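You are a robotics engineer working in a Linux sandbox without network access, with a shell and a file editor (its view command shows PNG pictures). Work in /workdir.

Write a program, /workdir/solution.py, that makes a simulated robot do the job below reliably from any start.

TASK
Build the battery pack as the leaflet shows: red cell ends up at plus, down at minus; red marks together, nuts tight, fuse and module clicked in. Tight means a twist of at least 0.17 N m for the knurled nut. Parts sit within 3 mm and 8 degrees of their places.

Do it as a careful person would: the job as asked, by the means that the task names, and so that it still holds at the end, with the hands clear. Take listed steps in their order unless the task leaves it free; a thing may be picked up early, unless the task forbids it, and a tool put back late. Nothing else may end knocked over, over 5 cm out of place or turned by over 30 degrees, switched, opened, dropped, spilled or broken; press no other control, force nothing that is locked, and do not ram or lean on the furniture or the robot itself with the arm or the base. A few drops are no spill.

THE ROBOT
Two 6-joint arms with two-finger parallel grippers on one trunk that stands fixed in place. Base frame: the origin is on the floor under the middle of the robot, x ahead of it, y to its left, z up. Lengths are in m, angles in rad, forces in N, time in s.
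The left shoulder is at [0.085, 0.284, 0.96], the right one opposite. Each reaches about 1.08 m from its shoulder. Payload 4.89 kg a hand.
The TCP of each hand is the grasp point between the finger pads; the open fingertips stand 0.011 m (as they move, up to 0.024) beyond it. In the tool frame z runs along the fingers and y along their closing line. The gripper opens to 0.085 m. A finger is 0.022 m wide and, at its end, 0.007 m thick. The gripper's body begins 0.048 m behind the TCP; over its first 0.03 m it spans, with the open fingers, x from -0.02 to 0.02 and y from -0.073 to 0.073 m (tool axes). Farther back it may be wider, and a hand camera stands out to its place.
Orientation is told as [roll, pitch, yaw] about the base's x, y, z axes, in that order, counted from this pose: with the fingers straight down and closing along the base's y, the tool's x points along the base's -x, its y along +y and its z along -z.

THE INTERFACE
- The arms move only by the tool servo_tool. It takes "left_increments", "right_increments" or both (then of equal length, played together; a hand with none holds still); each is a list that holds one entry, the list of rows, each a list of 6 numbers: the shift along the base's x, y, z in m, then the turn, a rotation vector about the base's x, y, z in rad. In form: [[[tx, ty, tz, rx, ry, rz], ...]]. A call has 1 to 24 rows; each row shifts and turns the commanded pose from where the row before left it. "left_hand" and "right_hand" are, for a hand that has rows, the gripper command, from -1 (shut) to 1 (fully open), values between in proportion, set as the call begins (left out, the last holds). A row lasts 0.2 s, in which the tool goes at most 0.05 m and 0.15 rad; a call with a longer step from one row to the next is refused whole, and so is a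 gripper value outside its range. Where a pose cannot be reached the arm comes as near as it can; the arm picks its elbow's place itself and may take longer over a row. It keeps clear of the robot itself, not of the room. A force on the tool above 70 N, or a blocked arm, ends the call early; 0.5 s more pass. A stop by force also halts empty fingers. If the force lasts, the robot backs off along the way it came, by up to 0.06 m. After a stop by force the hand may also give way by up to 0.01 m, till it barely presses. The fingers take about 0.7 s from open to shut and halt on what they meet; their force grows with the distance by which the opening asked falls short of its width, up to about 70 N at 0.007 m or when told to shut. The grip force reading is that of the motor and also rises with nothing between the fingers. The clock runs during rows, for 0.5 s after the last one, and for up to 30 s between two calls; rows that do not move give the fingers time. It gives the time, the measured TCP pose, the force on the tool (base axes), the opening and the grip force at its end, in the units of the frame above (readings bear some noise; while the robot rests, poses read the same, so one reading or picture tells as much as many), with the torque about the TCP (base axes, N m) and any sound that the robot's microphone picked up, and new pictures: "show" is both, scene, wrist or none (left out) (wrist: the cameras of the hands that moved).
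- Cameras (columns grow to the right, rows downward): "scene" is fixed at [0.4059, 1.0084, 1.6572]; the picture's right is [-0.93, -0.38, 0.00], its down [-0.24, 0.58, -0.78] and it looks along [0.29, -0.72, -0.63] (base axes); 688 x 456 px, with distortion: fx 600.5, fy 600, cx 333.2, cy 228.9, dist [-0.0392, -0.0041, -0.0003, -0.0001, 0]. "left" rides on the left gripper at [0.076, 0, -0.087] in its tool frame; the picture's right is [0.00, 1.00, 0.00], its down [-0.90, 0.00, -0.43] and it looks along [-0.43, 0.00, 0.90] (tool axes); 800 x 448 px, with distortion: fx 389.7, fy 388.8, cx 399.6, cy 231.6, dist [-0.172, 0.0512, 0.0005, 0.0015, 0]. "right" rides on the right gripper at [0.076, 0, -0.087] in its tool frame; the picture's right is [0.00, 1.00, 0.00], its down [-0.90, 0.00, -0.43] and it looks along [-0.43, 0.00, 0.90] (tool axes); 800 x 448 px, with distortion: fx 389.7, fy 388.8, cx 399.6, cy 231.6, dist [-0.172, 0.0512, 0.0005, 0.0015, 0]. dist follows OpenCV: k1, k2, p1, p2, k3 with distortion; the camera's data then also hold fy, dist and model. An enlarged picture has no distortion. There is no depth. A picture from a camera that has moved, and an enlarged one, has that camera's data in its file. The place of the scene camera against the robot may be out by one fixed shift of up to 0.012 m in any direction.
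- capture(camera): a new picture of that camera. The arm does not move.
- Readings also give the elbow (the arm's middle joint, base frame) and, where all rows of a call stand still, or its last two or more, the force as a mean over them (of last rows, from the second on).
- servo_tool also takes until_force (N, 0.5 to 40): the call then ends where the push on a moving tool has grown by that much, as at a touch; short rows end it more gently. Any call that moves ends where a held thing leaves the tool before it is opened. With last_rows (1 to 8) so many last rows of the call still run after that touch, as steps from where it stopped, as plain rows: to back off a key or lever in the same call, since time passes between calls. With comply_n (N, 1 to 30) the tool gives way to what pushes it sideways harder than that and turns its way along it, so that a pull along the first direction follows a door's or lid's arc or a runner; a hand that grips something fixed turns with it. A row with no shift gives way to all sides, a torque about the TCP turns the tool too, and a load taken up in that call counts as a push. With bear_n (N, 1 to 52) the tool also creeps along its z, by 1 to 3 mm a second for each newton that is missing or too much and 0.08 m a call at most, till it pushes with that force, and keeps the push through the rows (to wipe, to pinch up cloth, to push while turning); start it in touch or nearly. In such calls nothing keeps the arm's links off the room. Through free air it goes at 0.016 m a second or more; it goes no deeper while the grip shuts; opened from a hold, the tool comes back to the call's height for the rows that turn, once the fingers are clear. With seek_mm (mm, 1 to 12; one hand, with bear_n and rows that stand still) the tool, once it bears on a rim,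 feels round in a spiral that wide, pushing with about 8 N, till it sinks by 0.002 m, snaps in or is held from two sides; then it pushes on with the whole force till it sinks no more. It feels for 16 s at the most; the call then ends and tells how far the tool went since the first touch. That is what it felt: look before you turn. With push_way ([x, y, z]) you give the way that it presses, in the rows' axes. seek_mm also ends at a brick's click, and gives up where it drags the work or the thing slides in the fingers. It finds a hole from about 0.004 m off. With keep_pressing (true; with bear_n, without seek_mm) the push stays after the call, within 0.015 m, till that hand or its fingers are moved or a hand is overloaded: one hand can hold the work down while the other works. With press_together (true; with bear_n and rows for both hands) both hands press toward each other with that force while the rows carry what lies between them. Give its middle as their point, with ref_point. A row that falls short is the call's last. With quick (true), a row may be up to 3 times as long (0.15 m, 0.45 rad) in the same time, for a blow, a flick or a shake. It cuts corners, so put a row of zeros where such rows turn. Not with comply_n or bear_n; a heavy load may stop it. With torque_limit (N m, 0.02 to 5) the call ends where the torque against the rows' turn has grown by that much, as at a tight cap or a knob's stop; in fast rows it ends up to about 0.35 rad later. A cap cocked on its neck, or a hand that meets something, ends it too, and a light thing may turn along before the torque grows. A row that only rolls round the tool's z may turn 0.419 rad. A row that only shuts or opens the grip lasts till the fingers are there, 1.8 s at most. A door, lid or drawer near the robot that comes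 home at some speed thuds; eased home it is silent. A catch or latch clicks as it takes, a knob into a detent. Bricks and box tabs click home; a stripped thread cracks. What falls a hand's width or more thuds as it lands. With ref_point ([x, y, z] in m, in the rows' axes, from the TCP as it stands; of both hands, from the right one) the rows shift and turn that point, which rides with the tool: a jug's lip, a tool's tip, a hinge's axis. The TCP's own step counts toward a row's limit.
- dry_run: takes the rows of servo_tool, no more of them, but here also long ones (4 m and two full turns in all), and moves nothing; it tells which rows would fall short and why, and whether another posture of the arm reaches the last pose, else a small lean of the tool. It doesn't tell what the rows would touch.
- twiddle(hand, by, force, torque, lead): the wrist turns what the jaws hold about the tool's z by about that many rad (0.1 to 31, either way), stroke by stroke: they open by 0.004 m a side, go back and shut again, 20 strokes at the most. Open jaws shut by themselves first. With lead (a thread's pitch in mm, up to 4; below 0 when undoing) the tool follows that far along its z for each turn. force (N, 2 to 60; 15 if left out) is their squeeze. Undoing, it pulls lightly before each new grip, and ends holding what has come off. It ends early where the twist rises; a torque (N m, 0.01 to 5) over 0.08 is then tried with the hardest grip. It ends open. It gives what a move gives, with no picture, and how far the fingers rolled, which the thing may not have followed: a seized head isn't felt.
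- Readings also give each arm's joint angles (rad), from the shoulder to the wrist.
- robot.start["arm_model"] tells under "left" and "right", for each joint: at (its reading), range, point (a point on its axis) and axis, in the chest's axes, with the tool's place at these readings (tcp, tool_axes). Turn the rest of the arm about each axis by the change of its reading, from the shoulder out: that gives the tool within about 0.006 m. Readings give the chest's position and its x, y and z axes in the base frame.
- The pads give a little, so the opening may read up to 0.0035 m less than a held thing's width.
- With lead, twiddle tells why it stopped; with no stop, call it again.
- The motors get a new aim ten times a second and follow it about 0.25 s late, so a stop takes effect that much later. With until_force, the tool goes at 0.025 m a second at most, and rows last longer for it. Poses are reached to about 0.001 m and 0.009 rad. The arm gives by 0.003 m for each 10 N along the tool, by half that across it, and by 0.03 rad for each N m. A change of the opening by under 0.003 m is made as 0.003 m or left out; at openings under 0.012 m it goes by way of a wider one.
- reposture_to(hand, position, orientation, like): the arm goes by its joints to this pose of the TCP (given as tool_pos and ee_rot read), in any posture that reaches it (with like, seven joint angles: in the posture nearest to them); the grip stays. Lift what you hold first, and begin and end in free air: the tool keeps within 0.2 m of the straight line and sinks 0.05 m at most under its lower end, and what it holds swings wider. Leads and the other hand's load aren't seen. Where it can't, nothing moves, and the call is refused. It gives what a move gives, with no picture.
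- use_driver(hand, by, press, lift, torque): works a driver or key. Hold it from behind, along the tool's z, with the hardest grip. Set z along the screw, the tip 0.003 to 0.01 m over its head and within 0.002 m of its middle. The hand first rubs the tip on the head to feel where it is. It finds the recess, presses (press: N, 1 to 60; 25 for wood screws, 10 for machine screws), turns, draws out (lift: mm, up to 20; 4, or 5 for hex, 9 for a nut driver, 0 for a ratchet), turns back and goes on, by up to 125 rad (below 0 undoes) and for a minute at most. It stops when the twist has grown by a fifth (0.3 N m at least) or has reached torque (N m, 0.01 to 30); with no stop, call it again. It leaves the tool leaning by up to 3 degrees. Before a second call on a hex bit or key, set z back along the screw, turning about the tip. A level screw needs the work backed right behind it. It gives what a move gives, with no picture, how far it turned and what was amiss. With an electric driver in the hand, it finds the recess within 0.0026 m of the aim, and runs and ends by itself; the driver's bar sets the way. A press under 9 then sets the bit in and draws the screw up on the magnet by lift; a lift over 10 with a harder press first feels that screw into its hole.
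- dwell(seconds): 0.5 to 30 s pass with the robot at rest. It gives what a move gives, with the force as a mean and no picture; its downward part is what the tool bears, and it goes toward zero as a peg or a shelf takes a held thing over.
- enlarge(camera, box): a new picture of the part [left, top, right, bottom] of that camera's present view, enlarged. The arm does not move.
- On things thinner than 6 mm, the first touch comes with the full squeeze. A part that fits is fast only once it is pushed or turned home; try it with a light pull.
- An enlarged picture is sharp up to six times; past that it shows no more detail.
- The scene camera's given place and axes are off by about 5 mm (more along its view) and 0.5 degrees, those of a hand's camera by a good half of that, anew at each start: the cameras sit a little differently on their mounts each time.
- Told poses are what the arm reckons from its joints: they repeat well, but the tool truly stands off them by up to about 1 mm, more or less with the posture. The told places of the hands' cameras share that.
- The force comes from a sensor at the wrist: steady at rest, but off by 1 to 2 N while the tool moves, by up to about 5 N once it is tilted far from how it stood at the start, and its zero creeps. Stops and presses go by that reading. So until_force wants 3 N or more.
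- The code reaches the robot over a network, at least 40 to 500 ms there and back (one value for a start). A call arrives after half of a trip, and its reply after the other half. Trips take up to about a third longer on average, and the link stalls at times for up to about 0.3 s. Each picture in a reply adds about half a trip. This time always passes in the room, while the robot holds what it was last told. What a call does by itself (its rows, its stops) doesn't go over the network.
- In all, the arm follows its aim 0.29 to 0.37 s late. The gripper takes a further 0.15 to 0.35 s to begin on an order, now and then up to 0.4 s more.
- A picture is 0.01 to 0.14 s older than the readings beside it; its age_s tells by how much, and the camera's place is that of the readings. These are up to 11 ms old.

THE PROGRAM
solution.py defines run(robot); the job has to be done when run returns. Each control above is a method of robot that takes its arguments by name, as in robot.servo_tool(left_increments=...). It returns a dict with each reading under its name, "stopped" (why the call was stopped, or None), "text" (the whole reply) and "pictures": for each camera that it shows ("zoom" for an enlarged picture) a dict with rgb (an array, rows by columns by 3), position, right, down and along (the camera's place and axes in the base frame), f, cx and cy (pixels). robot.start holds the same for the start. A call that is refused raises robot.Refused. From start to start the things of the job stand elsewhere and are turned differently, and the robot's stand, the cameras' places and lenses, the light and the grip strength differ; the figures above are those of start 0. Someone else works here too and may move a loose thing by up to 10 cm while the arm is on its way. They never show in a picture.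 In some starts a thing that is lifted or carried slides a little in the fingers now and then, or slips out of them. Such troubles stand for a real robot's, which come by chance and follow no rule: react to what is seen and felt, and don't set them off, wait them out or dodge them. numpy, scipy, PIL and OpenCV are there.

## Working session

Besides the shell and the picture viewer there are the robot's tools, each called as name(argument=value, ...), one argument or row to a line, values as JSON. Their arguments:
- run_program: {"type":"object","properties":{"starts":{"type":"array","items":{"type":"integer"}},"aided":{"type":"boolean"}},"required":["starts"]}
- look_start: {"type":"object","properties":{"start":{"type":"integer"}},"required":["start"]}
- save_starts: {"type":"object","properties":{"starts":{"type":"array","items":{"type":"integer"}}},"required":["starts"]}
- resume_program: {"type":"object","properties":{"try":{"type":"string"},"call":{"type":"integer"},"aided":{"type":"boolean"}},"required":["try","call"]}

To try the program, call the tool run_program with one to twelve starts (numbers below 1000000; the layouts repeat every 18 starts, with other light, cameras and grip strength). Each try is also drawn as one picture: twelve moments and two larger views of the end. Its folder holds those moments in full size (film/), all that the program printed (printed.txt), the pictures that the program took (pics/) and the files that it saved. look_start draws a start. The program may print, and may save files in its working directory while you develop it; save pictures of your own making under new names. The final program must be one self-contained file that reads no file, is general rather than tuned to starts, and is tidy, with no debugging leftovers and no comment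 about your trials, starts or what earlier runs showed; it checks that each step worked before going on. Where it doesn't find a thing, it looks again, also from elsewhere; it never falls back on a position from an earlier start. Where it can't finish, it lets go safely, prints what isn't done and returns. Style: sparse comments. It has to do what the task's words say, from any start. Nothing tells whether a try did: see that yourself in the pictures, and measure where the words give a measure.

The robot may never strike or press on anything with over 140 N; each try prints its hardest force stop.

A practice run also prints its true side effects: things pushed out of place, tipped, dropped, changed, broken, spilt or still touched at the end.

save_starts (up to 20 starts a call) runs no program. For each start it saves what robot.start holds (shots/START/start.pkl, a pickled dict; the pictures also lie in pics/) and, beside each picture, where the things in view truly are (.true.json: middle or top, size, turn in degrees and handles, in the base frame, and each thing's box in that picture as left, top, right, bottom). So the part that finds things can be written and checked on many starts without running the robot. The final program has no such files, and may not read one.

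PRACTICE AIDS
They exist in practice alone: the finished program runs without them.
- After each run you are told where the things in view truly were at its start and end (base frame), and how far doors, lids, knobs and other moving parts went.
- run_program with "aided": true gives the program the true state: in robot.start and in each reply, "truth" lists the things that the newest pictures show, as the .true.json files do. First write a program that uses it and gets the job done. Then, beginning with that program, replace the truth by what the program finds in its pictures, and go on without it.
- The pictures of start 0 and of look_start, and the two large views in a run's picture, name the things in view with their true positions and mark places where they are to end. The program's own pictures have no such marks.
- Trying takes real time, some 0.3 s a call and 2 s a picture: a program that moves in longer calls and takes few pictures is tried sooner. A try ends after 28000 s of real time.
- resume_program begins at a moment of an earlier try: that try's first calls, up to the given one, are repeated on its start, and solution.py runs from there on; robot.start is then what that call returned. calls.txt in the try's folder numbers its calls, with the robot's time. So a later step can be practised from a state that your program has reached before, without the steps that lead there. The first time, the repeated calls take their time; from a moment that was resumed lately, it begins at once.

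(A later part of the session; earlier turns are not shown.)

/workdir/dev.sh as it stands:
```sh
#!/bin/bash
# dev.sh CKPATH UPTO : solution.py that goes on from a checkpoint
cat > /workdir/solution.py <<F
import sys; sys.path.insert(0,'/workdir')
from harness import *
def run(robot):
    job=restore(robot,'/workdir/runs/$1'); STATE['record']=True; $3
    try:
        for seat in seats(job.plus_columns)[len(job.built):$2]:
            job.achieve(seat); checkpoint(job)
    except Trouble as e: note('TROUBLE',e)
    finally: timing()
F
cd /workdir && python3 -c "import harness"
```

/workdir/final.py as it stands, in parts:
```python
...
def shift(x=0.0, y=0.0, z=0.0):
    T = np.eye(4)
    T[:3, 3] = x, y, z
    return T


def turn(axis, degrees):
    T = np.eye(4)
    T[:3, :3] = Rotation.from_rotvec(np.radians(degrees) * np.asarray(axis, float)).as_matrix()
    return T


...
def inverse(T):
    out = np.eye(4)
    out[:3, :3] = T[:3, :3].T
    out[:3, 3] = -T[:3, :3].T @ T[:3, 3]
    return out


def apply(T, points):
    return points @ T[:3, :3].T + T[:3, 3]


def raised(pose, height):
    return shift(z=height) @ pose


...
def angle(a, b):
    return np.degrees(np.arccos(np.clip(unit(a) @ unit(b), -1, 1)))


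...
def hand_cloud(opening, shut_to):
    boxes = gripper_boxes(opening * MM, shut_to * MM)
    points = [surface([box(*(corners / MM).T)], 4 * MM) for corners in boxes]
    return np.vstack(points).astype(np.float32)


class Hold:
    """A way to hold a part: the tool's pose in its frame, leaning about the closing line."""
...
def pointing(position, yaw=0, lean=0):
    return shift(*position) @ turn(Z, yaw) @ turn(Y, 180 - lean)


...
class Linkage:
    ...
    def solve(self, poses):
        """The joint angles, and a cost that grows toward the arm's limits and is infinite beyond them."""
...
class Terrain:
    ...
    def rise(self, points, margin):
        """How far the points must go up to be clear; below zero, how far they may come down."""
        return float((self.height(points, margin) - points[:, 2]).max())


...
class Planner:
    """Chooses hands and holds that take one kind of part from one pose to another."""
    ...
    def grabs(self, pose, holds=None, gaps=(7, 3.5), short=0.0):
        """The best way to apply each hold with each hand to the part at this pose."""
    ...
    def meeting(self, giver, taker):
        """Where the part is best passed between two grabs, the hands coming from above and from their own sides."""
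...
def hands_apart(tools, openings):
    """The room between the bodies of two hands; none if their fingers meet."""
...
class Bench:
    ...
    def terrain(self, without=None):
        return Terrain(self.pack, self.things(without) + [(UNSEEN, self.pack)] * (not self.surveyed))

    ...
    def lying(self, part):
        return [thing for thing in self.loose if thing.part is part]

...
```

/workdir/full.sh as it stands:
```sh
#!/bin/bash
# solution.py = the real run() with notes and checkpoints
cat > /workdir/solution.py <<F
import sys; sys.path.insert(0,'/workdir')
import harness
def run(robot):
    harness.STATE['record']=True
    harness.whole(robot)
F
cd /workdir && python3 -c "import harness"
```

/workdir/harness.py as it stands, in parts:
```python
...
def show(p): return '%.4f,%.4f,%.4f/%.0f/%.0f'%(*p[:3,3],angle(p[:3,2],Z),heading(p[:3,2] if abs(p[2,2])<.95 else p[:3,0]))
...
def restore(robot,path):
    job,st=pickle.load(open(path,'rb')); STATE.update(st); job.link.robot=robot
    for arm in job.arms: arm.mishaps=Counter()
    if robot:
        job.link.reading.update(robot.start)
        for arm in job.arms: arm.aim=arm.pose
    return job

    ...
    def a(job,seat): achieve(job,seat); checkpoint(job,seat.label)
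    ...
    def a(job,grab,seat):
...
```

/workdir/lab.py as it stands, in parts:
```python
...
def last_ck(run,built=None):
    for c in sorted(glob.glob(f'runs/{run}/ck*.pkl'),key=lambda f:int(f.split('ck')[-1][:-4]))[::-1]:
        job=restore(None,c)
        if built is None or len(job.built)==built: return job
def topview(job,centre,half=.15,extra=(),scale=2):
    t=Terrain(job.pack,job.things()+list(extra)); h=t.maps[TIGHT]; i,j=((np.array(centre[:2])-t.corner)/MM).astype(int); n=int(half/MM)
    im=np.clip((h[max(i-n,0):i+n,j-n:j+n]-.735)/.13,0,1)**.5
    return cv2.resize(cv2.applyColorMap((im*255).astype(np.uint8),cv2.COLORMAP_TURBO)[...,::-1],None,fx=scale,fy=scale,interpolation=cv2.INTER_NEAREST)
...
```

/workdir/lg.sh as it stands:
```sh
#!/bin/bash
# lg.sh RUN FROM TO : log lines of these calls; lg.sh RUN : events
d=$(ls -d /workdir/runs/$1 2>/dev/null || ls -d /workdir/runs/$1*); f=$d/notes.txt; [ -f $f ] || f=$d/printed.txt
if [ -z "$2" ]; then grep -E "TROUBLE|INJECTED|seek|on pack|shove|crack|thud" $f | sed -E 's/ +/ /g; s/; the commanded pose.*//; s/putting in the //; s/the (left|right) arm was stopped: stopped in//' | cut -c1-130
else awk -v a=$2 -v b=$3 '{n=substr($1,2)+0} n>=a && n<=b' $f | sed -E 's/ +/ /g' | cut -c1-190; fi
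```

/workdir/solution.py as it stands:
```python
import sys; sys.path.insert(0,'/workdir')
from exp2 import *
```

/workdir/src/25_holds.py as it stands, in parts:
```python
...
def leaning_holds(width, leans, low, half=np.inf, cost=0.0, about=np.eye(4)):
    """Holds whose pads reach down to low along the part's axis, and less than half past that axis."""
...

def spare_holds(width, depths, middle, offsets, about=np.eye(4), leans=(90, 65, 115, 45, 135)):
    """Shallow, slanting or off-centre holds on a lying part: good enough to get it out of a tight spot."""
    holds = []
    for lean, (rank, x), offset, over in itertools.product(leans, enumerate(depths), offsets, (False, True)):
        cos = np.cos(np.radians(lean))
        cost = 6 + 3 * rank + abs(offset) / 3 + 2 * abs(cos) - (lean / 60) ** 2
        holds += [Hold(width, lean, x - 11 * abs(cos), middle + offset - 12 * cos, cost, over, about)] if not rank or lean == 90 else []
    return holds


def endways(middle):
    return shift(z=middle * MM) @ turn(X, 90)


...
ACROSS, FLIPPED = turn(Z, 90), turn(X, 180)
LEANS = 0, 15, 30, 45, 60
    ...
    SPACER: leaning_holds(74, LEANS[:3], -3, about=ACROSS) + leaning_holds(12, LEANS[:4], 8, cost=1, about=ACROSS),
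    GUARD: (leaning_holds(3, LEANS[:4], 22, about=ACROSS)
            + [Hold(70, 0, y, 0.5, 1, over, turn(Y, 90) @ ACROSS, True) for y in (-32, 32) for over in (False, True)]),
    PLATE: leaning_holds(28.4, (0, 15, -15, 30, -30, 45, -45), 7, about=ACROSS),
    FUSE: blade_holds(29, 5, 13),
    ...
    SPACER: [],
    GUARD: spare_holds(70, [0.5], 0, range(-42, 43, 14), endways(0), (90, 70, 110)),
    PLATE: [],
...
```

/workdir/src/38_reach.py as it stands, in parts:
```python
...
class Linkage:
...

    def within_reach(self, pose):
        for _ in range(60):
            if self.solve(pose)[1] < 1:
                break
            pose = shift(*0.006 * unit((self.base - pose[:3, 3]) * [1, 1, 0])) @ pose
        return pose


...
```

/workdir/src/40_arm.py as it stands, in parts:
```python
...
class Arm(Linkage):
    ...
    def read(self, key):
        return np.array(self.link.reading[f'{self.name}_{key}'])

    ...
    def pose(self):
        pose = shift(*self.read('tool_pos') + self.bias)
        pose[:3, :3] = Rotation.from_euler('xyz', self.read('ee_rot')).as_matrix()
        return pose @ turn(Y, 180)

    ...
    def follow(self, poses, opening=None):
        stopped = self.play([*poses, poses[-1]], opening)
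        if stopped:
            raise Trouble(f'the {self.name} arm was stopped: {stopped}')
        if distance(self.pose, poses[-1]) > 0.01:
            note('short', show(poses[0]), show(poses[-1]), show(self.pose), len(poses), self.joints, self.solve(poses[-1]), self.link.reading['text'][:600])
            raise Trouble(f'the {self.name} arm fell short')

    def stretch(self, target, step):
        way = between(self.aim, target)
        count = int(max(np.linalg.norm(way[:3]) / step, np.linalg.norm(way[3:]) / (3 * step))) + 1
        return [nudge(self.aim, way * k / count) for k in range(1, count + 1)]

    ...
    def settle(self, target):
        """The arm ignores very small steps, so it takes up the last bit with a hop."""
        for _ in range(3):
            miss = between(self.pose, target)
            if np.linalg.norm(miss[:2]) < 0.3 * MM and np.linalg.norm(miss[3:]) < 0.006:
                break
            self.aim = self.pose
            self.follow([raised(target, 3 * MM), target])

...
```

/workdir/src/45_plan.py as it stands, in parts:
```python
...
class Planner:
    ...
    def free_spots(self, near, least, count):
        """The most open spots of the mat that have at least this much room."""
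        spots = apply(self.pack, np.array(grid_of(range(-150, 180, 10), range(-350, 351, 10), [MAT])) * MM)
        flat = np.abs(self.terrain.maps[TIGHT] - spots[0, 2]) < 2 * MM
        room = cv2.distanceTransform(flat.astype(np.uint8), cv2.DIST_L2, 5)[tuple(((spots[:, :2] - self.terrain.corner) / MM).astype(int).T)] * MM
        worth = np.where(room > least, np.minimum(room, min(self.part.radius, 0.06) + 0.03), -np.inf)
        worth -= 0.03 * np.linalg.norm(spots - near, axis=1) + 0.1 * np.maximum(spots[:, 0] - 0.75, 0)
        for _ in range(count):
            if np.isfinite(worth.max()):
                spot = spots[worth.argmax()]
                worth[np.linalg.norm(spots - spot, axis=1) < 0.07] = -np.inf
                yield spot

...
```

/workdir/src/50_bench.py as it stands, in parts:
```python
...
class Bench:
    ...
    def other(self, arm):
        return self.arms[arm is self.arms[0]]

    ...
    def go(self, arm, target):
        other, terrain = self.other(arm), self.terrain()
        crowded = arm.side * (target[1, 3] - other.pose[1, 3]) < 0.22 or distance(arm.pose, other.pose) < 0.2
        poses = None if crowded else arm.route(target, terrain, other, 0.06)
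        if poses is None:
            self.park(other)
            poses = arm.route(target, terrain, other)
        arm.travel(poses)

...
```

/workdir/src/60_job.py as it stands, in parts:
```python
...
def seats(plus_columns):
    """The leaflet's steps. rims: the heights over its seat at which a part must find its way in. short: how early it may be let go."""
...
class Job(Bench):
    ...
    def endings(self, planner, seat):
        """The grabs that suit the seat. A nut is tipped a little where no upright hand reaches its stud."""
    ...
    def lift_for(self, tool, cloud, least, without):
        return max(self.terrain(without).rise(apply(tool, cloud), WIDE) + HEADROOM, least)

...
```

View /workdir/pics/a.png

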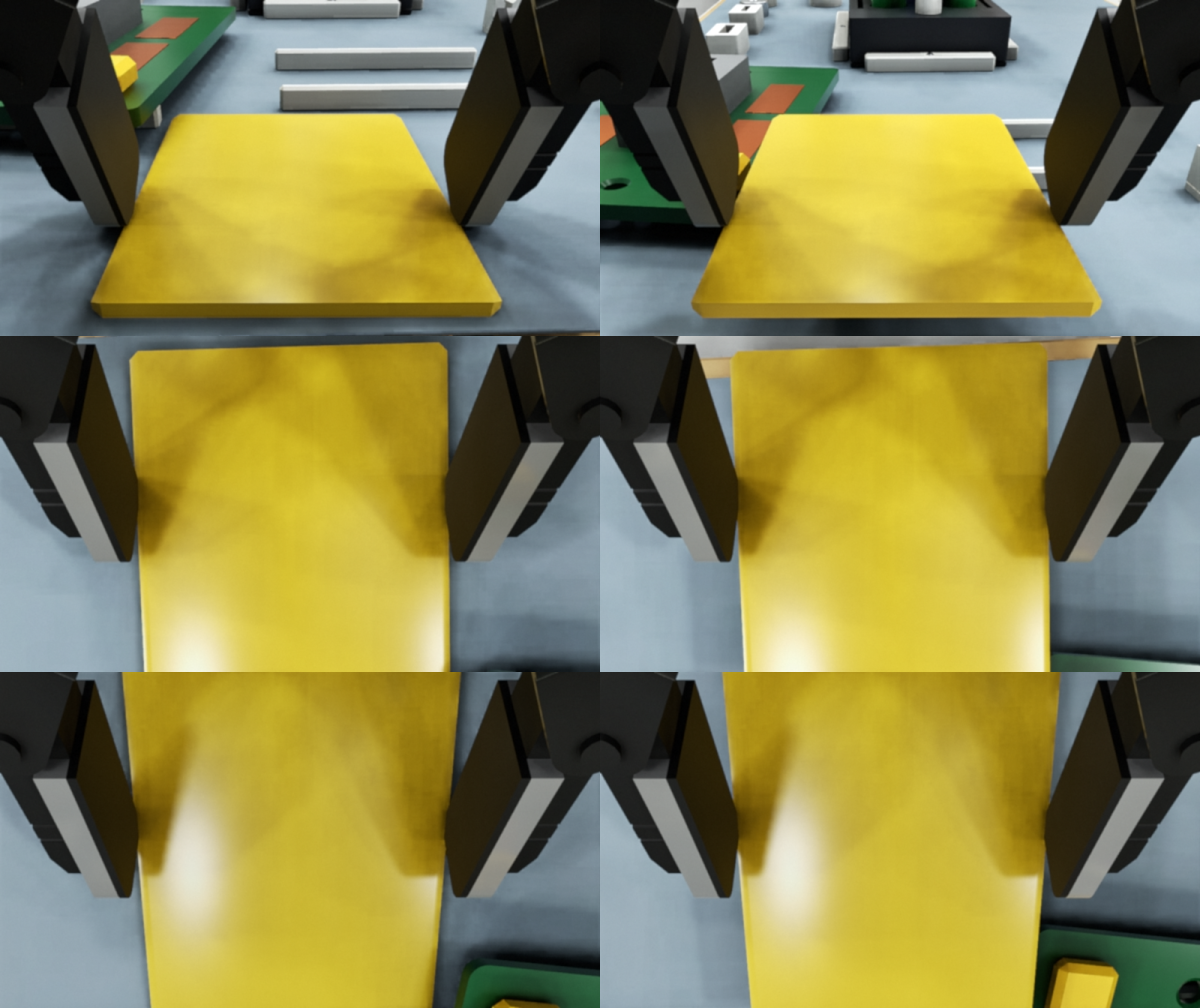

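```bash
cd /workdir
cat > t57.py <<'E'
from lab import *
job=restore(None,'runs/043_start122/ck324.pkl')
seat=seats(job.plus_columns)[11]
for thing in job.lying(GUARD):
    planner=Planner(GUARD,job.arms,job.pack,job.terrain(thing))
    start=planner.grabs(thing.as_gripped,HOLDS[GUARD],(7,3.5),1.2*MM); end=job.endings(planner,seat)
    print(show(thing.pose))
    for k,g in end.items():
        T=job.pack@seat.pose@g.twin@g.hold.pose
        lift=max(HOVER, planner.terrain.rise(apply(job.pack@seat.pose, GUARD.cloud), WIDE) + HEADROOM)
        real=job.lift_for(T, np.vstack([hand_cloud(3,3),apply(inverse(g.hold.pose),GUARD.cloud), hand_cloud(OPEN, 3)]), HOVER, thing)
        print(g.arm.name,g.hold.lean,round(g.cost,2),k in start and round(start[k].cost,2),'z',T[:3,2],'x',T[:3,0],'strain',g.arm.solve(T)[1],g.arm.solve(raised(T,lift))[1],lift,real,g.arm.solve(raised(T,real))[1],g.arm.solve(raised(T,lift))[0])
E
python3 t57.py
```

```text
0.9625,-0.0968,0.7846/1/-180
left 30 1.52 False z [ 0.0014 -0.5    -0.866 ] x [-0.0024  0.866  -0.5   ] strain 0.3218544044296984 0.45483814839030207 0.0839999707100184 0.0839999707100184 0.45483814839030207 [ 0.1002  1.1383  0.4655  1.6631  1.0503 -1.452 ]
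left 30 1.53 False z [ 0.0014 -0.5    -0.866 ] x [ 0.0024 -0.866   0.5   ] strain 0.33677714388452235 0.469760887845126 0.0839999707100184 0.0839999707100184 0.469760887845126 [0.1002 1.1383 0.4655 1.6631 1.0503 1.6895]
left 45 15.67 False z [ 0.002  -0.7071 -0.7071] x [-0.002   0.7071 -0.7071] strain 0.2558784567707262 0.2870650038085214 0.0839999707100184 0.0839999707100184 0.2870650038085214 [ 0.0385  1.1008  0.6379  1.7799  0.7862 -1.5125]
right 45 18.0 False z [-0.002   0.7071 -0.7071] x [ 0.002  -0.7071 -0.7071] strain 0.8714343152210979 2.670617348660404 0.0839999707100184 0.0839999707100184 2.670617348660404 [ 0.1947  1.3483  0.1748  1.7115  0.8036 -1.3027]
left 45 1.67 False z [ 0.002  -0.7071 -0.7071] x [ 0.002  -0.7071  0.7071] strain 0.26320911360657684 0.29439566064437206 0.0839999707100184 0.0839999707100184 0.29439566064437206 [0.0385 1.1008 0.6379 1.7799 0.7862 1.6291]
right 45 4.03 1.81 z [-0.002   0.7071 -0.7071] x [-0.002   0.7071  0.7071] strain 0.9051223021871732 2.7043053356264792 0.0839999707100184 0.0839999707100184 2.7043053356264792 [0.1947 1.3483 0.1748 1.7115 0.8036 1.8389]
0.9604,-0.2271,0.7882/1/-179
left 30 1.52 False z [ 0.0014 -0.5    -0.866 ] x [-0.0024  0.866  -0.5   ] strain 0.3218544044296984 0.45483814839030207 0.0839999707100184 0.0839999707100184 0.45483814839030207 [ 0.1002  1.1383  0.4655  1.6631  1.0503 -1.452 ]
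left 30 1.53 False z [ 0.0014 -0.5    -0.866 ] x [ 0.0024 -0.866   0.5   ] strain 0.33677714388452235 0.469760887845126 0.0839999707100184 0.0839999707100184 0.469760887845126 [0.1002 1.1383 0.4655 1.6631 1.0503 1.6895]
left 45 15.67 False z [ 0.002  -0.7071 -0.7071] x [-0.002   0.7071 -0.7071] strain 0.2558784567707262 0.2870650038085214 0.0839999707100184 0.0839999707100184 0.2870650038085214 [ 0.0385  1.1008  0.6379  1.7799  0.7862 -1.5125]
right 45 18.0 1.19 z [-0.002   0.7071 -0.7071] x [ 0.002  -0.7071 -0.7071] strain 0.8714343152210979 2.670617348660404 0.0839999707100184 0.0839999707100184 2.670617348660404 [ 0.1947  1.3483  0.1748  1.7115  0.8036 -1.3027]
left 45 1.67 False z [ 0.002  -0.7071 -0.7071] x [ 0.002  -0.7071  0.7071] strain 0.26320911360657684 0.29439566064437206 0.0839999707100184 0.0839999707100184 0.29439566064437206 [0.0385 1.1008 0.6379 1.7799 0.7862 1.6291]
right 45 4.03 1.16 z [-0.002   0.7071 -0.7071] x [-0.002   0.7071  0.7071] strain 0.9051223021871732 2.7043053356264792 0.0839999707100184 0.0839999707100184 2.7043053356264792 [0.1947 1.3483 0.1748 1.7115 0.8036 1.8389]
```

```bash
cd /workdir && grep -h "plan guard" runs/*/notes.txt | grep -E "0\.96" | cut -c1-150 | head -20; for r in 117 110; do grep -E "aside|side view|TROUBLE|plugged|plan (fuse|module|guard)|aligned" runs/043_start$r/notes.txt | tail -32 | cut -c1-170; echo; done
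```

```text
[341 818s] plan guard at x 40 0.9627,-0.0948,0.7833/0/180 4.52 ((right 45 17 0.00) (right 45 9 12.60)) False
[369 1002s] plan guard at x -40 0.9668,-0.2255,0.7840/8/-179 2.34 ((right 15 17 0.00) (right 15 9 13.60)) False
[329 703s] plan guard at x 40 0.9612,-0.2233,0.7862/1/180 4.29 ((right 45 17 0.00) (right 45 9 12.60)) False
[359 767s] plan guard at x -40 0.9607,-0.0936,0.7876/1/0 3.06 ((right 45 17 0.00) (right 45 9 12.60)) False
[324 697s] plan guard at x 40 0.9604,-0.2271,0.7882/1/-179 5.20 ((right 45 17 0.00) (right 45 9 12.60)) False
[365 780s] plan guard at x 40 0.9618,-0.0970,0.7855/0/0 5.84 ((right 45 17 0.00) (right 45 9 12.60)) False
[196 445s] aligned [ 0.   0.1 -0.1  2.5 -3.  -1.6]
[227 515s] aligned [-0.1 -0.2 -0.1  0.3 -1.8  1.8]
[244 548s] aligned [-0.  -0.2 -0.7  4.5 -2.7  1.7]
[259 577s] aligned [-0.2  0.1 -0.4 -0.2  1.  -2.3]
[275 604s] aligned [ 0.   0.2 -0.3 -1.7  2.4 -1.8]
[292 633s] aligned [-0.1 -0.3 -0.5 -1.3  4.  -3.3]
[313 678s] aligned [ 0.3 -0.5 -0.3 -0.   1.3 -3.4]
[317 684s] plan guard at x 40 0.8623,-0.3252,0.7840/1/180 1.25 ((right 0 17 0.00) (right 0 9 13.60)) False
[328 711s] side view 0.6773,0.0029,0.9685/155/-15 -6.41
[329 715s]   aside 0.76 [ 0.   1.3  2.8 -5.  -0.   0. ]
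[335 725s] aligned [ 0.5 -0.1 -0.3 -2.1 -3.9  2.8]
[345 742s] plan guard at x -40 0.8593,-0.1950,0.7876/1/0 1.20 ((right 0 17 0.00) (right 0 9 13.60)) False
[355 759s] side view 0.5925,0.0150,1.0066/155/-15 -5.52
[356 763s]   aside 0.69 [-0.  -0.7 -0.4 -2.2  0.   0. ]
[360 770s] aligned [-0.1  0.2 -0.3  1.3 -0.3  0. ]
[376 798s] TROUBLE putting in the contact plate the right arm was stopped: stopped in row 3 (right hand): the held thing left the tool; the commanded pose is now the meas
[416 872s] aligned [-0.6 -0.1  0.3 -0.5 -2.9 -1.6]
[437 913s] aligned [-0.1 -0.6 -0.4 -3.9  3.2 -3.6]
[507 1064s] aligned [ 0.  -0.  -0.5 -2.1 -0.6 -2.5]
[574 1192s] plan fuse 0.6863,-0.1276,0.7536/90/-151 1.39 ((right 30 43 0.00) (right 30 35 1.60)) False
[584 1217s] TROUBLE putting in the fuse servo_tool was refused: row 1 steps farther than a row can; nothing moved
[620 1287s] plan fuse 0.6846,-0.1479,0.7536/90/179 1.38 ((left 30 43 0.00) (left 30 35 1.60)) False
[637 1326s] side view 0.8128,-0.1394,0.9653/155/105 -4.83
[638 1330s]   aside 0.96 [0.4 0.  0.7 0.  0.9 0. ]
[641 1334s] aligned [ 0.1  0.7  0.3 -2.  -0.3 -0.7]
[644 1342s] plugged [ -1.2  -0.6   0.9  -4.9 -45.7   3.6] snap
[647 1344s] plan module 0.8229,0.1660,0.7551/90/56 11.03 ((left 60 48 0.00) (left 60 48 0.00)) 0.8500,0.1700,0.7546/90/90
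[660 1368s] plan module 0.8501,0.1698,0.7555/90/90 1.43 ((left 30 48 0.00) (left 30 40 4.90)) False
[675 1398s] side view 0.8132,-0.1598,0.9682/155/105 -4.90
[676 1402s]   aside 0.88 [ 1.1 -0.   0.3  0.1 16.6  0.1]
[679 1406s] aligned [ 0.4  0.   0.1  3.2  3.5 -0.1]
[682 1414s] plugged [ -0.3  -0.7  -6.5   9.2 -88.6   7.2] snap

[136 307s] aligned [ 0.1  0.1 -0.  -3.4  0.5  0.3]
[156 345s] aligned [ 0.1  0.   0.1 -4.1  3.  -0.8]
[189 412s] aligned [-0.2  0.1  0.  -1.7 -0.6 -3. ]
[223 480s] aligned [-0.   0.  -0.   1.8  4.   0.5]
[241 514s] aligned [ 0.5  0.2  0.2  1.3 -2.5  1.7]
[261 552s] aligned [-0.2  0.1 -0.2 -3.7 -1.9  1.1]
[282 590s] aligned [-0.5  0.  -0.2  6.4 -3.7 -1.8]
[302 625s] aligned [ 0.5  0.1 -0.  -5.9 -5.   6.6]
[325 671s] aligned [ 0.6 -0.7  0.1 -1.1  5.7  0.5]
[329 676s] plan guard at x 40 0.8634,-0.4237,0.7838/0/0 1.14 ((right 0 17 0.00) (right 0 9 13.60)) False
[341 708s] side view 0.6278,-0.1298,1.0070/155/0 -6.18
[342 712s]   aside 0.69 [ 0.  -0.6  3.7 -2.  -0.   0. ]
[350 724s] aligned [-0.2  0.3 -0.2  2.4  6.9  6.3]
[360 741s] plan guard at x -40 0.8606,-0.2926,0.7871/1/-180 1.14 ((right 0 17 0.00) (right 0 9 13.60)) False
[371 768s] side view 0.6504,-0.0663,0.9691/155/-30 -4.99
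[372 773s]   aside 0.54 [ 0.   2.1 -1.6  2.8 -0.   0. ]
[378 782s] aligned [ 0.2  0.1  0.7 -1.8 -0.8  3.7]
[404 831s] aligned [-0.1  0.   0.   1.9  3.8  4. ]
[424 868s] aligned [ 0.4  0.4 -0.3  3.9 -0.2 -6.1]
[512 1051s] aligned [-0.3 -0.   0.  -0.4 -2.  -4.1]
[576 1178s] plan fuse 0.6824,-0.0869,0.7537/90/-89 15.26 ((right 90 47 0.00) (right 90 47 0.00)) 0.6598,-0.4484,0.7536/90/-90
[589 1203s] plan fuse 0.6604,-0.4493,0.7539/90/-90 1.13 ((right 30 43 0.00) (right 30 35 1.60)) False
[602 1233s] side view 0.8114,0.0036,0.9651/155/-105 -5.00
[603 1238s]   aside 0.93 [ 0.   0.  -0.1 -0.1 19.8 -0.1]
[606 1242s] aligned [ 0.6 -0.5  0.1 -2.4 -2.8 -0.3]
[610 1250s] plugged [ -1.7   0.8  -1.3  -1.9 -62.2  -5.3] snap
[613 1254s] plan module 0.6139,-0.0562,0.7546/90/-63 17.77 ((right 90 58 0.00) (right 90 58 0.00)) 0.6698,-0.4484,0.7546/90/-90
[626 1278s] plan module 0.6697,-0.4491,0.7548/90/-90 1.33 ((right 30 48 0.00) (right 30 40 4.90)) False
[641 1309s] side view 0.8114,-0.0167,0.9676/155/-105 -5.03
[642 1314s]   aside 0.96 [-0.1 -0.   0.2  0.  -3.5 -0. ]
[642 1314s] aligned [ 0.   0.2  0.3 -4.   1.  -1.9]
[645 1322s] plugged [ -0.6   0.8  -2.3   0.6 -88.   -2.1] snap
```

```bash
cd /workdir && ./lg.sh 043_start117 574 600 | cut -c1-200 | head -20; ./lg.sh 043_start117 425 572 | grep -E "stroke|again|released|seated|first" | cut -c1-170; sed -n 574,590p runs/043_start117/calls.txt | tr '\n' ';'; ls runs/043_start117/fits | grep -E "^05[78]"
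```

```text
[574 1192s] pack 0.97 [-0. 1.1 0. 0.1 0.1 -2.4]
[574 1192s] seated 0.45 [ 0. -0. -0.4 0.7 -0.3 -0. ]
[574 1192s] CHECKPOINT nut at y -68
[574 1192s] plan fuse 0.6863,-0.1276,0.7536/90/-151 1.39 ((right 30 43 0.00) (right 30 35 1.60)) False
[577 1201s] confirm fuse 0.69 [-1.1 -1.2 -0.4 7.8 -9.8 4.3]
[580 1208s] closed 28.90 33.1 [0.5 0.2 0.2]
[584 1217s] regard 0.90 [ -5.4 -0.1 1.3 -25. -205.7 -3.1]
[584 1217s] pack 0.95 [-0.8 1.1 0.1 0. -0. -1.5]
[584 1217s] FOLLOW 2 [ -2.4 0.3 0.9 21.9 -202.8 9.7] [ 42.8 69.8 140.7 259.4 178.4 -275.9] [ 44.6 70.6 153.1 292.9 184.2 -279.2] [-0.6 0.3 0.2] taken
[584 1217s] TROUBLE putting in the fuse servo_tool was refused: row 1 steps farther than a row can; nothing moved
[591 1236s] board [-0.8 0.8 0. 0. 0. -4. ]
[591 1236s] pack 0.95 [-0.8 0.8 -0.1 0. -0. -1.2]
[591 1236s] seated 0.00 [ 0. 0. -1.2 0. 0. 0. ]
[593 1241s] board [-0.2 0.8 0. 0. 0. -3.7]
[593 1241s] pack 0.97 [-0.2 0.8 0.1 -0. 0.1 -0.8]
[593 1241s] seated 0.00 [ 0. -0. 12.8 -0.1 -1.4 -0.2]
[596 1250s] board [-0.4 1.2 0. 0. 0. -3.9]
[596 1250s] pack 0.99 [-0.4 1.2 0.1 -0. 0. -0.7]
[596 1250s] seated 0.00 [-0. 0. 14.9 0. -0.4 0. ]
[598 1257s] board [-0.6 0.7 0. 0. 0. -3.7]
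[442 927s] first stroke [ 0.7 -0.8 20.3] [-4.3 -2.1 4.1] [-70. 50. 10.] 22.40
[449 939s] again [ 0.1 0.1 -0.5] [0.2 0.4 0.5] [-80. -10. 0.]
[450 946s] stroke [-0.3 -0.2 -0.9] [-0.4 -0.1 -2. ] [ -50. -120. -20.] 0.00 22.90 18.8 0.06 None
[455 956s] again [-0.4 -0.1 0. ] [0.2 0.2 0.4] [-60. 0. 10.]
[456 961s] stroke [-0.3 -0.3 -0.9] [-2.9 -0.4 0.6] [-70. -10. 30.] 10.00 22.90 18.4 -0.23 None
[460 968s] again [-0.3 -0.6 -0.3] [0.1 0.3 0.2] [-90. 0. -10.]
[461 974s] stroke [ 0.2 -0.2 -0.8] [-0.2 0. -2.1] [-70. -70. -30.] -10.00 22.40 19.1 0.10 None
[468 987s] again [-0.2 0.4 -0.1] [0. 0.4 0.8] [-90. -40. 0.]
[469 993s] stroke [-0.4 -0.3 -1.2] [-0.3 0.1 -1.6] [-60. -70. -20.] 0.00 22.90 18.7 -0.08 None
[473 1002s] again [-0.3 -0.3 0.1] [0.3 0.4 0.4] [-100. 10. -10.]
[474 1008s] stroke [-0.1 -0.1 -0.7] [ 0.3 0.3 -2. ] [-90. -10. -40.] -10.00 22.90 18.4 -0.41 None
[480 1019s] again [-0.3 0. 0. ] [-0.2 -0.2 0.4] [ 10. -70. -10.]
[481 1023s] stroke [-0.5 -0.2 -0.3] [-0.1 0.2 0.6] [ -60. -40. -110.] -10.00 22.40 19.1 230.18 stopped in row 14 (left hand): the torque grew by the amount asked; the com
[490 1034s] released -10.00
[492 1036s] seated 0.40 [-0. -0. -0.1 0.6 -0.7 -0. ]
[512 1077s] first stroke [ 0.7 -0.4 20.6] [-2.8 -0.2 3.6] [-10. 10. 0.] 22.40
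[519 1089s] again [ 0.2 -0.1 -0.2] [0.5 0.2 0.6] [-70. 30. -20.]
[520 1094s] stroke [-0.2 -0.6 -0.7] [-2.8 -0.3 0.8] [ 0. 40. 10.] -20.00 22.90 18.6 -0.19 None
[527 1106s] again [-0.2 -0.4 -0.4] [ 0.3 -0.5 0.8] [30. 0. 0.]
[528 1111s] stroke [-0.4 -0.4 -1. ] [-2. -0.9 0.4] [-10. 20. 10.] 0.00 22.90 18.6 -0.03 None
[532 1118s] again [-0.1 -0.2 -0.2] [ 0.1 -0.2 0.8] [-10. -20. 0.]
[533 1123s] stroke [-0.3 -0.7 -1. ] [ 0.1 -3.6 0.7] [-50. 60. 10.] 0.00 22.10 18.5 0.02 None
[539 1133s] again [0.2 0.4 0.2] [ 0.4 -0.6 1. ] [50. 30. 0.]
[540 1138s] stroke [-0. -0.3 -0.5] [-2. -1.4 0.5] [-30. 30. 20.] 0.00 22.90 18.2 -0.45 None
[547 1150s] again [ 0.1 1. -0.3] [ 0.2 -0.8 0.7] [ 80. -10. 10.]
[548 1156s] stroke [-0.3 -0.7 -1.2] [-0.5 -3.9 0.1] [-30. -90. 20.] 10.00 22.40 17.4 -0.34 None
[555 1168s] again [0.4 0.5 0. ] [0.3 0. 0.7] [-40. 0. -10.]
[556 1172s] stroke [-0.1 -0.4 0.3] [-0.5 -0.1 0.6] [ 30. -20. -50.] -10.00 22.40 18.0 263.56 stopped in row 9 (left hand): the torque grew by the amount asked; the comman
[572 1190s] released 0.00
574 1192.1 s capture;575 1197.8 s servo_tool;576 1201.3 s servo_tool;577 1201.4 s capture;578 1203.5 s servo_tool;579 1206.4 s servo_tool;580 1208.4 s servo_tool;581 1209.6 s servo_tool;582 1215.4 s servo_tool;583 1217.1 s servo_tool;584 1217.2 s capture;585 1225.1 s servo_tool;586 1226.6 s servo_tool;587 1228.9 s servo_tool;588 1230.2 s servo_tool;589 1231.8 s servo_tool;590 1235.5 s servo_tool;0574_0_locate_pack_other.pkl
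0574_1_sighting_nut.pkl
0584_0_locate_pack_other.pkl
```

```bash
cd /workdir && cat > t58.py <<'E'
from lab import *
job=restore(None,'runs/043_start122/ck324.pkl')
planner=Planner(GUARD,job.arms,job.pack,job.terrain())
about=turn(Y,90)@ACROSS
for lean in (30,45):
  for y in (-44,-38,-32,-25,20,26,32,38):
    row=[]
    for over in (False,True):
        c,s=np.cos(np.radians(lean)),np.sin(np.radians(lean))
        h=Hold(70,lean,y+11*c,.5+11*s,1,over,about,True)
        for t in HOLDS[GUARD][:8]:
            best=0
            for twin in GUARD.twins:
                tools=h.pose,twin@t.pose
                if 80<angle(tools[0][:3,2],tools[1][:3,2])<140: best=max(best,hands_apart(tools,[86,19]))
            m=[planner.meeting(Grab(0,a,h,np.eye(4),0,0),Grab(0,b,t,np.eye(4),0,0)) is not None for a,b in (job.arms,job.arms[::-1])]
            row.append('%2.0f%s%s'%(best*1000,'L' if m[0] else '-','R' if m[1] else '-'))
        row.append('|')
    print(lean,y,*row)
E
python3 t58.py
```

```text
30 -44 36LR 36LR 52LR 51LR 60LR 60LR 60LR 60LR | 36LR 36LR 53LR 51LR 60LR 60LR 60LR 60LR |
30 -38 32LR 32LR 46LR 46LR 59LR 59LR 60LR 60LR | 32LR 32LR 47LR 46LR 60LR 60LR 60LR 60LR |
30 -32 28LR 28LR 42LR 42LR 54LR 54LR 60LR 60LR | 28LR 28LR 42LR 42LR 55LR 55LR 60LR 60LR |
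30 -25  0--  0--  0--  0--  0--  0--  0--  0-- |  0--  0--  0--  0--  0--  0--  0--  0-- |
30 20  0--  0--  0--  0--  0--  0--  0--  0-- |  0--  0--  0--  0--  0--  0--  0--  0-- |
30 26  0--  0--  0--  0--  0--  0--  0--  0-- |  0--  0--  0--  0--  0--  0--  0--  0-- |
30 32  0--  0--  0--  0--  0--  0--  0--  0-- |  0--  0--  0--  0--  0--  0--  0--  0-- |
30 38  0--  0--  0--  0--  0--  0--  0--  0-- |  0--  0--  8LR  8LR  0--  0--  0--  0-- |
45 -44 45LR 45LR 60LR 58LR 60LR 60LR 60LR 60LR | 45LR 45LR 60LR 59LR 60LR 60LR 60LR 60LR |
45 -38 40LR 40LR 58LR 54LR 60LR 60LR 60LR 60LR | 40LR 40LR 59LR 56LR 60LR 60LR 60LR 60LR |
45 -32 36LR 36LR 54LR 51LR 60LR 60LR 60LR 60LR | 36LR 36LR 54LR 51LR 60LR 60LR 60LR 60LR |
45 -25 32LR 32LR 49LR 46LR 60LR 58LR 60LR 60LR | 32LR 32LR 49LR 46LR 60LR 59LR 60LR 60LR |
45 20  0--  0--  0--  0--  0--  0--  0--  0-- |  0--  0--  0--  0--  0--  0--  0--  0-- |
45 26  0--  0--  0--  0--  0--  0--  0--  0-- |  0--  0--  0--  0--  0--  0--  0--  0-- |
45 32  0--  0--  0--  0--  0--  0--  0--  0-- |  0--  0--  0--  0--  0--  0--  0--  0-- |
45 38  0--  0--  0--  0--  0--  0--  0--  0-- |  0--  0--  0--  0--  0--  0--  0--  0-- |
```

```bash
cd /workdir && cp -r src src_bak_043 && python3 - <<'E'
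import re
def sub(f,a,b):
    s=open(f).read(); assert s.count(a)==1,(f,a,s.count(a)); open(f,'w').write(s.replace(a,b))
sub('src/25_holds.py','''def spare_holds(''','''def edge_holds(corners, cost, passing=False):
    """A lying guard's edges are bevelled: only the corner of a leaning pad gets low enough to bite."""
    holds = []
    for corner, lean, over in itertools.product(corners, (30, 45), (False, True)):
        sin, cos = np.sin(np.radians(lean)), np.cos(np.radians(lean))
        holds.append(Hold(70, lean, corner + 11 * cos, 11 * sin - 1.8, cost, over, turn(Y, 90) @ ACROSS, passing))
    return holds


def spare_holds(''')
sub('src/25_holds.py','''    GUARD: (leaning_holds(3, LEANS[:4], 22, about=ACROSS)
            + [Hold(70, 0, y, 0.5, 1, over, turn(Y, 90) @ ACROSS, True) for y in (-32, 32) for over in (False, True)]),
''','''    GUARD: (leaning_holds(3, LEANS[:4], 22, about=ACROSS) + leaning_holds(3, [45], 22, cost=0.6, about=ACROSS @ shift(x=-15 * MM))
            + edge_holds([-34], 1, True)),
''')
sub('src/25_holds.py','''spare_holds(70, [0.5], 0, range(-42, 43, 14), endways(0), (90, 70, 110)),''','''edge_holds((-44, -22, -10, 2, 14, 26, 38), 7),''')
sub('src/40_arm.py','''self.follow([raised(target, 3 * MM), target])''','''self.follow([*self.stretch(raised(target, 3 * MM), 0.02), target])''')
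sub('src/38_reach.py','''    def within_reach(self, pose):
        for _ in range(60):
            if self.solve(pose)[1] < 1:
''','''    def within_reach(self, pose, strain=1.0, steps=60):
        for _ in range(steps):
            if self.solve(pose)[1] < strain:
''')
sub('src/50_bench.py','''        other, terrain = self.other(arm), self.terrain()
        crowded''','''        other, terrain, target = self.other(arm), self.terrain(), arm.within_reach(target, np.inf, 2)
        crowded''')
E
python3 t57.py | cut -c1-150 | tail -11
```

```text
0.9604,-0.2271,0.7882/1/-179
left 30 1.52 False z [ 0.0014 -0.5    -0.866 ] x [-0.0024  0.866  -0.5   ] strain 0.3218544044296984 0.45483814839030207 0.0839999707100184 0.08399997
left 30 1.53 False z [ 0.0014 -0.5    -0.866 ] x [ 0.0024 -0.866   0.5   ] strain 0.33677714388452235 0.469760887845126 0.0839999707100184 0.083999970
left 45 15.67 False z [ 0.002  -0.7071 -0.7071] x [-0.002   0.7071 -0.7071] strain 0.2558784567707262 0.2870650038085214 0.0839999707100184 0.08399997
right 45 18.0 1.19 z [-0.002   0.7071 -0.7071] x [ 0.002  -0.7071 -0.7071] strain 0.8714343152210979 2.670617348660404 0.0839999707100184 0.0839999707
left 45 1.67 False z [ 0.002  -0.7071 -0.7071] x [ 0.002  -0.7071  0.7071] strain 0.26320911360657684 0.29439566064437206 0.0839999707100184 0.0839999
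right 45 4.03 1.16 z [-0.002   0.7071 -0.7071] x [-0.002   0.7071  0.7071] strain 0.9051223021871732 2.7043053356264792 0.0839999707100184 0.083999970
left 45 15.95 False z [ 0.002  -0.7071 -0.7071] x [-0.002   0.7071 -0.7071] strain 0.24834920388732698 0.2765670798596367 0.0839999707100184 0.0839999
right 45 16.72 1.5 z [-0.002   0.7071 -0.7071] x [ 0.002  -0.7071 -0.7071] strain 0.6144902028833383 1.0884903654025655 0.0839999707100184 0.083999970
left 45 1.96 False z [ 0.002  -0.7071 -0.7071] x [ 0.002  -0.7071  0.7071] strain 0.2525991622328917 0.2808170382052014 0.0839999707100184 0.083999970
right 45 2.75 1.47 z [-0.002   0.7071 -0.7071] x [-0.002   0.7071  0.7071] strain 0.645365861365395 1.1193660238846221 0.0839999707100184 0.0839999707
```

```bash
cd /workdir && ./dev.sh 043_start122/ck324.pkl 13 "job.surveyed=False"
```

```text
(no output)
```

resume_program(
  try="043_start122",
  call=405,
)

```text
start 122: the program ran to its end; ended at 1470 s after 258 calls; force stops 0; side effects: none; picture: runs/046_start122/film.png
truly, at the start (base frame, m): battery cell middle [0.71, 0.392, 0.785], turned -85.0 degrees; battery cell middle [0.75, 0.335, 0.785], turned -90.0 degrees; battery cell middle [0.75, 0.28, 0.785], turned -65.0 degrees; battery cell middle [0.715, 0.174, 0.785], turned 4.0 degrees; battery cell middle [0.784, 0.415, 0.785], turned -2.0 degrees; battery cell middle [0.791, 0.371, 0.785], turned -35.0 degrees; battery cell middle [0.787, 0.292, 0.785], turned 88.0 degrees; battery cell middle [0.84, 0.18, 0.785], turned 20.0 degrees; nylon sleeve middle [0.921, 0.356, 0.763], turned 74.0 degrees; side guard middle [0.961, -0.095, 0.788], turned -90.0 degrees; nylon sleeve middle [0.828, 0.42, 0.763], turned 60.0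 degrees; side guard middle [0.961, -0.225, 0.788], turned -90.0 degrees; cell spacer middle [0.885, -0.16, 0.768], turned -90.0 degrees; contact plate middle [0.771, -0.139, 0.768], turned -98.0 degrees; knurled nut middle [0.807, 0.253, 0.756], turned -153.0 degrees; knurled nut middle [0.752, 0.17, 0.756], turned -9.0 degrees
truly, at the end (base frame, m): battery cell middle [0.902, 0.031, 0.789], turned -109.0 degrees; battery cell middle [0.858, 0.031, 0.789], turned -120.0 degrees; battery cell middle [0.858, 0.057, 0.789], turned -154.0 degrees; battery cell middle [0.902, 0.057, 0.789], turned -71.0 degrees; battery cell middle [0.858, 0.083, 0.789], turned 138.0 degrees; battery cell middle [0.901, 0.109, 0.789], turned -124.0 degrees; battery cell middle [0.902, 0.083, 0.789], turned 1.0 degrees; battery cell middle [0.857, 0.109, 0.789], turned -39.0 degrees; nylon sleeve middle [0.88, 0.002, 0.791], turned -14.0 degrees; side guard middle [1.038, -0.016, 0.751], turned -135.0 degrees; nylon sleeve middle [0.879, 0.138, 0.791], turned 31.0 degrees; side guard middle [0.921, 0.071, 0.789], turned -90.0 degrees; cell spacer middle [0.88, 0.07, 0.814], turned -90.0 degrees; contact plate middle [0.771, -0.139, 0.768], turned -98.0 degrees; knurled nut middle [0.807, 0.253, 0.756], turned -153.0 degrees; knurled nut middle [0.752, 0.17, 0.756], turned -9.0 degrees
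While putting in the guard at x -40: the guard lies where no hand can take it.
While putting in the guard at x -40: the guard lies where no hand can take it.
While putting in the guard at x -40: the guard lies where no hand can take it.
While putting in the guard at x -40: the guard lies where no hand can take it.
While putting in the guard at x -40: the guard lies where no hand can take it.
While putting in the guard at x -40: the guard lies where no hand can take it.
While putting in the guard at x -40: the guard lies where no hand can take it.
While putting in the guard at x -40: the guard lies where no hand can take it.
While putting in the guard at x -40: the guard lies where no hand can take it.
While putting in the guard at x -40: the guard lies where no hand can take it.
```

```bash
cd /workdir; grep -v -E "survey|spot" runs/046_start122/notes.txt | head -32 | cut -c1-200; cat > t59.py <<'E'
from lab import *
job=last_ck('046_start122'); thing=job.lying(GUARD)[0]; print(show(thing.pose))
t=job.terrain(thing)
for arm in job.arms:
  best=[]
  for yaw in range(0,360,15):
    for lean in (0,20,30,45,55):
        T=pointing(thing.pose[:3,3],yaw,-lean)@shift(z=-.02)
        s=arm.solve(np.array([T,raised(T,.055)]))[1].max()
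        if np.isfinite(s): best.append((lean,yaw,round(s,1), (T[:2,2]).round(2).tolist()))
  print(arm.name,sorted(best)[:12])
cv2.imwrite('pics/a.png',topview(job,thing.pose[:3,3],.2)[::-1,::-1,::-1])
E
python3 t59.py
```

```text
[346 920s] plan guard at x 40 0.8444,-0.2517,0.7522/89/178 6.34 ((right 30 84 0.90) (left 30 9 13.40)) False
[348 954s] confirm guard 0.66 [ 0.4  0.1 -0.  -2.2 -0.2 -3.6]
[350 959s] touched [ 0.4  0.  -4.7 -3.6  0.1  0. ] [ 0.8 -2.   1.5]
[351 960s] eased [ 0.2 -0.1 -3.2 -3.6  0.1  0. ] [-0.2 -1.6  1.6]
[352 962s] closed 69.50 42.3 [-2.4 -4.4 10.1]
[354 964s]   regard 0.61 [ 0.   0.8  0.4 -1.4  0.6  2. ]
[357 973s] handover 0.94 [ -0.3   0.4  -0.1 -11.9  11.3 -19.3]
[360 979s] closed 3.00 65.9 [-1.2  1.   0.9]
[365 991s]   regard 0.88 [-0.   0.3 -0.   3.5 -0.   1.7]
[365 991s] pack 0.62 [-0.3 -0.2  0.1 -0.  -0.   0.6]
[367 996s] side view 0.7739,0.0686,0.9700/155/0 -6.61
[368 1001s] pack 0.61 [-0.2  0.   0.1 -0.1 -0.   0.9]
[368 1001s]   aside 0.60 [ 0.  -0.   1.9 22.7 -0.1 -0. ]
[372 1008s]   regard 0.89 [ 0.  -0.2  0.   0.1  0.   0.5]
[372 1008s] pack 0.42 [-0.3  0.1 -0.1 -0.  -0.1  1.5]
[374 1011s] aligned [-0.1  0.2  0.4  1.1  3.3 -2.9]
[375 1013s] sunk 13.40 [ 0.1 -0.4 13.4 -3.1 -3.3  2.9] [-1.3 -0.6  0.8] [ 1.7 -1.4  0.6]
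[378 1016s] pack 0.52 [-0.4  0.4  0.1 -0.  -0.   0.9]
[378 1016s] seated 0.93 [ 0.   0.  -1.8 -8.8  5.1  5.5]
[381 1026s] press touch [ 0.  -0.1 -0.1 -6.7  2.2  1.1] [0.2 0.  0.5]
[382 1027s]   bear 12 [ 0.2 -0.1 -0.4  5.8 -7.   0.7] [-0.1  0.1 11.4] None 
[383 1029s]   bear 4 [-0.1  0.   0.3  1.   3.   0.3] [0.1 0.5 4. ] None 
[383 1029s] pressed [ 0.2 -0.2 -0.5 -1.  -4.7  1.7]
[384 1030s] CHECKPOINT 
[384 1030s] TROUBLE putting in the guard at x -40 the guard lies where no hand can take it
[406 1058s] TROUBLE putting in the guard at x -40 the guard lies where no hand can take it
[428 1106s] TROUBLE putting in the guard at x -40 the guard lies where no hand can take it
[450 1160s] TROUBLE putting in the guard at x -40 the guard lies where no hand can take it
[472 1220s] TROUBLE putting in the guard at x -40 the guard lies where no hand can take it
[494 1272s] TROUBLE putting in the guard at x -40 the guard lies where no hand can take it
[516 1330s] TROUBLE putting in the guard at x -40 the guard lies where no hand can take it
[538 1377s] TROUBLE putting in the guard at x -40 the guard lies where no hand can take it
1.0390,-0.0168,0.7531/88/135
left [(45, 150, np.float64(1.8), [0.61, -0.35]), (55, 135, np.float64(1.6), [0.58, -0.58]), (55, 150, np.float64(1.2), [0.71, -0.41])]
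right [(45, 210, np.float64(0.9), [0.61, 0.35]), (45, 225, np.float64(1.2), [0.5, 0.5]), (55, 180, np.float64(1.4), [0.82, -0.0]), (55, 210, np.float64(0.9), [0.71, 0.41]), (55, 225, np.float64(0.8), [0.58, 0.58])]
```

```bash
cd /workdir && grep -H "TROUBLE" runs/0{2[4-9],3*,4[0-3]}*/notes.txt | sed -E 's/runs\/([0-9]+_start[0-9]+).*TROUBLE/\1/; s/ at (x|y) -?[0-9]+(, y -?[0-9]+)?//; s/putting in the//; s/stopped in row [0-9]+//' | cut -c1-130 | sort | uniq -c | awk '{print}' | grep -v -E "^ +[0-9]+ 02[4-7]" | cut -c1-150
```

```text
      2 028_start45  cell the left arm was stopped:  (left hand): the held thing left the tool; the commanded pose is now the measured one
      1 028_start45  guard no guard was found
      4 028_start45  guard the fingers missed the guard
      3 028_start45  guard the guard does not sit in its place
      1 028_start45  guard the guard lies where no hand can take it
      1 028_start45  guard the guard met something on its way down
      2 028_start46  fuse the fuse lies where no hand can take it
      1 028_start46  module the fingers missed the module
      1 028_start51  fuse the fuse met something on its way down
      1 028_start51  sleeve the sleeve is not where it was
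      3 028_start61  cell the cell is not in the fingers as it was
      6 028_start61  cell the fingers met something on the way to the cell
      1 028_start61  module the right arm was stopped:  (right hand): the held thing left the tool; the commanded pose is now the measured
      2 032_start45  guard injected
      1 032_start45  guard no guard was found
      2 032_start45  guard the fingers missed the guard
      6 032_start45  guard the guard lies where no hand can take it
      1 032_start45 Gave up  guard.
      9 033_start45  guard the fingers missed the guard
      1 033_start45  guard the guard is not where it was
      1 033_start45 Gave up  guard.
      1 034_start45  guard a pose is out of the right arm's reach
     10 034_start45  guard the fingers missed the guard
      1 034_start45 Gave up  guard.
      4 036_start45  guard the guard is not where it was
      1 036_start45 Gave up  guard.
      4 037_start45  guard the guard cannot be turned the right way
      1 037_start45 Gave up  guard.
      1 038_start45  guard the fingers missed the guard
      1 038_start45 Gave up  guard.
      1 040_start102  cell the left arm was stopped:  (left hand): the held thing left the tool; the commanded pose is now the measured on
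      1 040_start102  nut the nut does not bite and is to be turned over
      1 040_start106  module the right arm fell short
      2 040_start99  fuse the left arm fell short
      1 040_start99  nut the fingers missed the nut
      1 043_start117  contact plate the right arm was stopped:  (right hand): the held thing left the tool; the commanded pose is now the 
      1 043_start117  fuse servo_tool was refused: row 1 steps farther than a row can; nothing moved
      2 043_start122  guard a pose is out of the right arm's reach
      8 043_start122  guard the fingers missed the guard
```

```bash
cd /workdir && python3 - <<'E'
def sub(f,a,b):
    s=open(f).read(); assert s.count(a)==1,(f,a,s.count(a)); open(f,'w').write(s.replace(a,b))
sub('src/45_plan.py','''0.1 * np.maximum(spots[:, 0] - 0.75, 0)''','''np.interp(spots[:, 0], (0.75, 0.9, 1.0), (0, 0.015, 0.08))''')
E
python3 build.py && ./full.sh
```

```text
undefined: set()
never used: set()
2196 lines; longest 155
```

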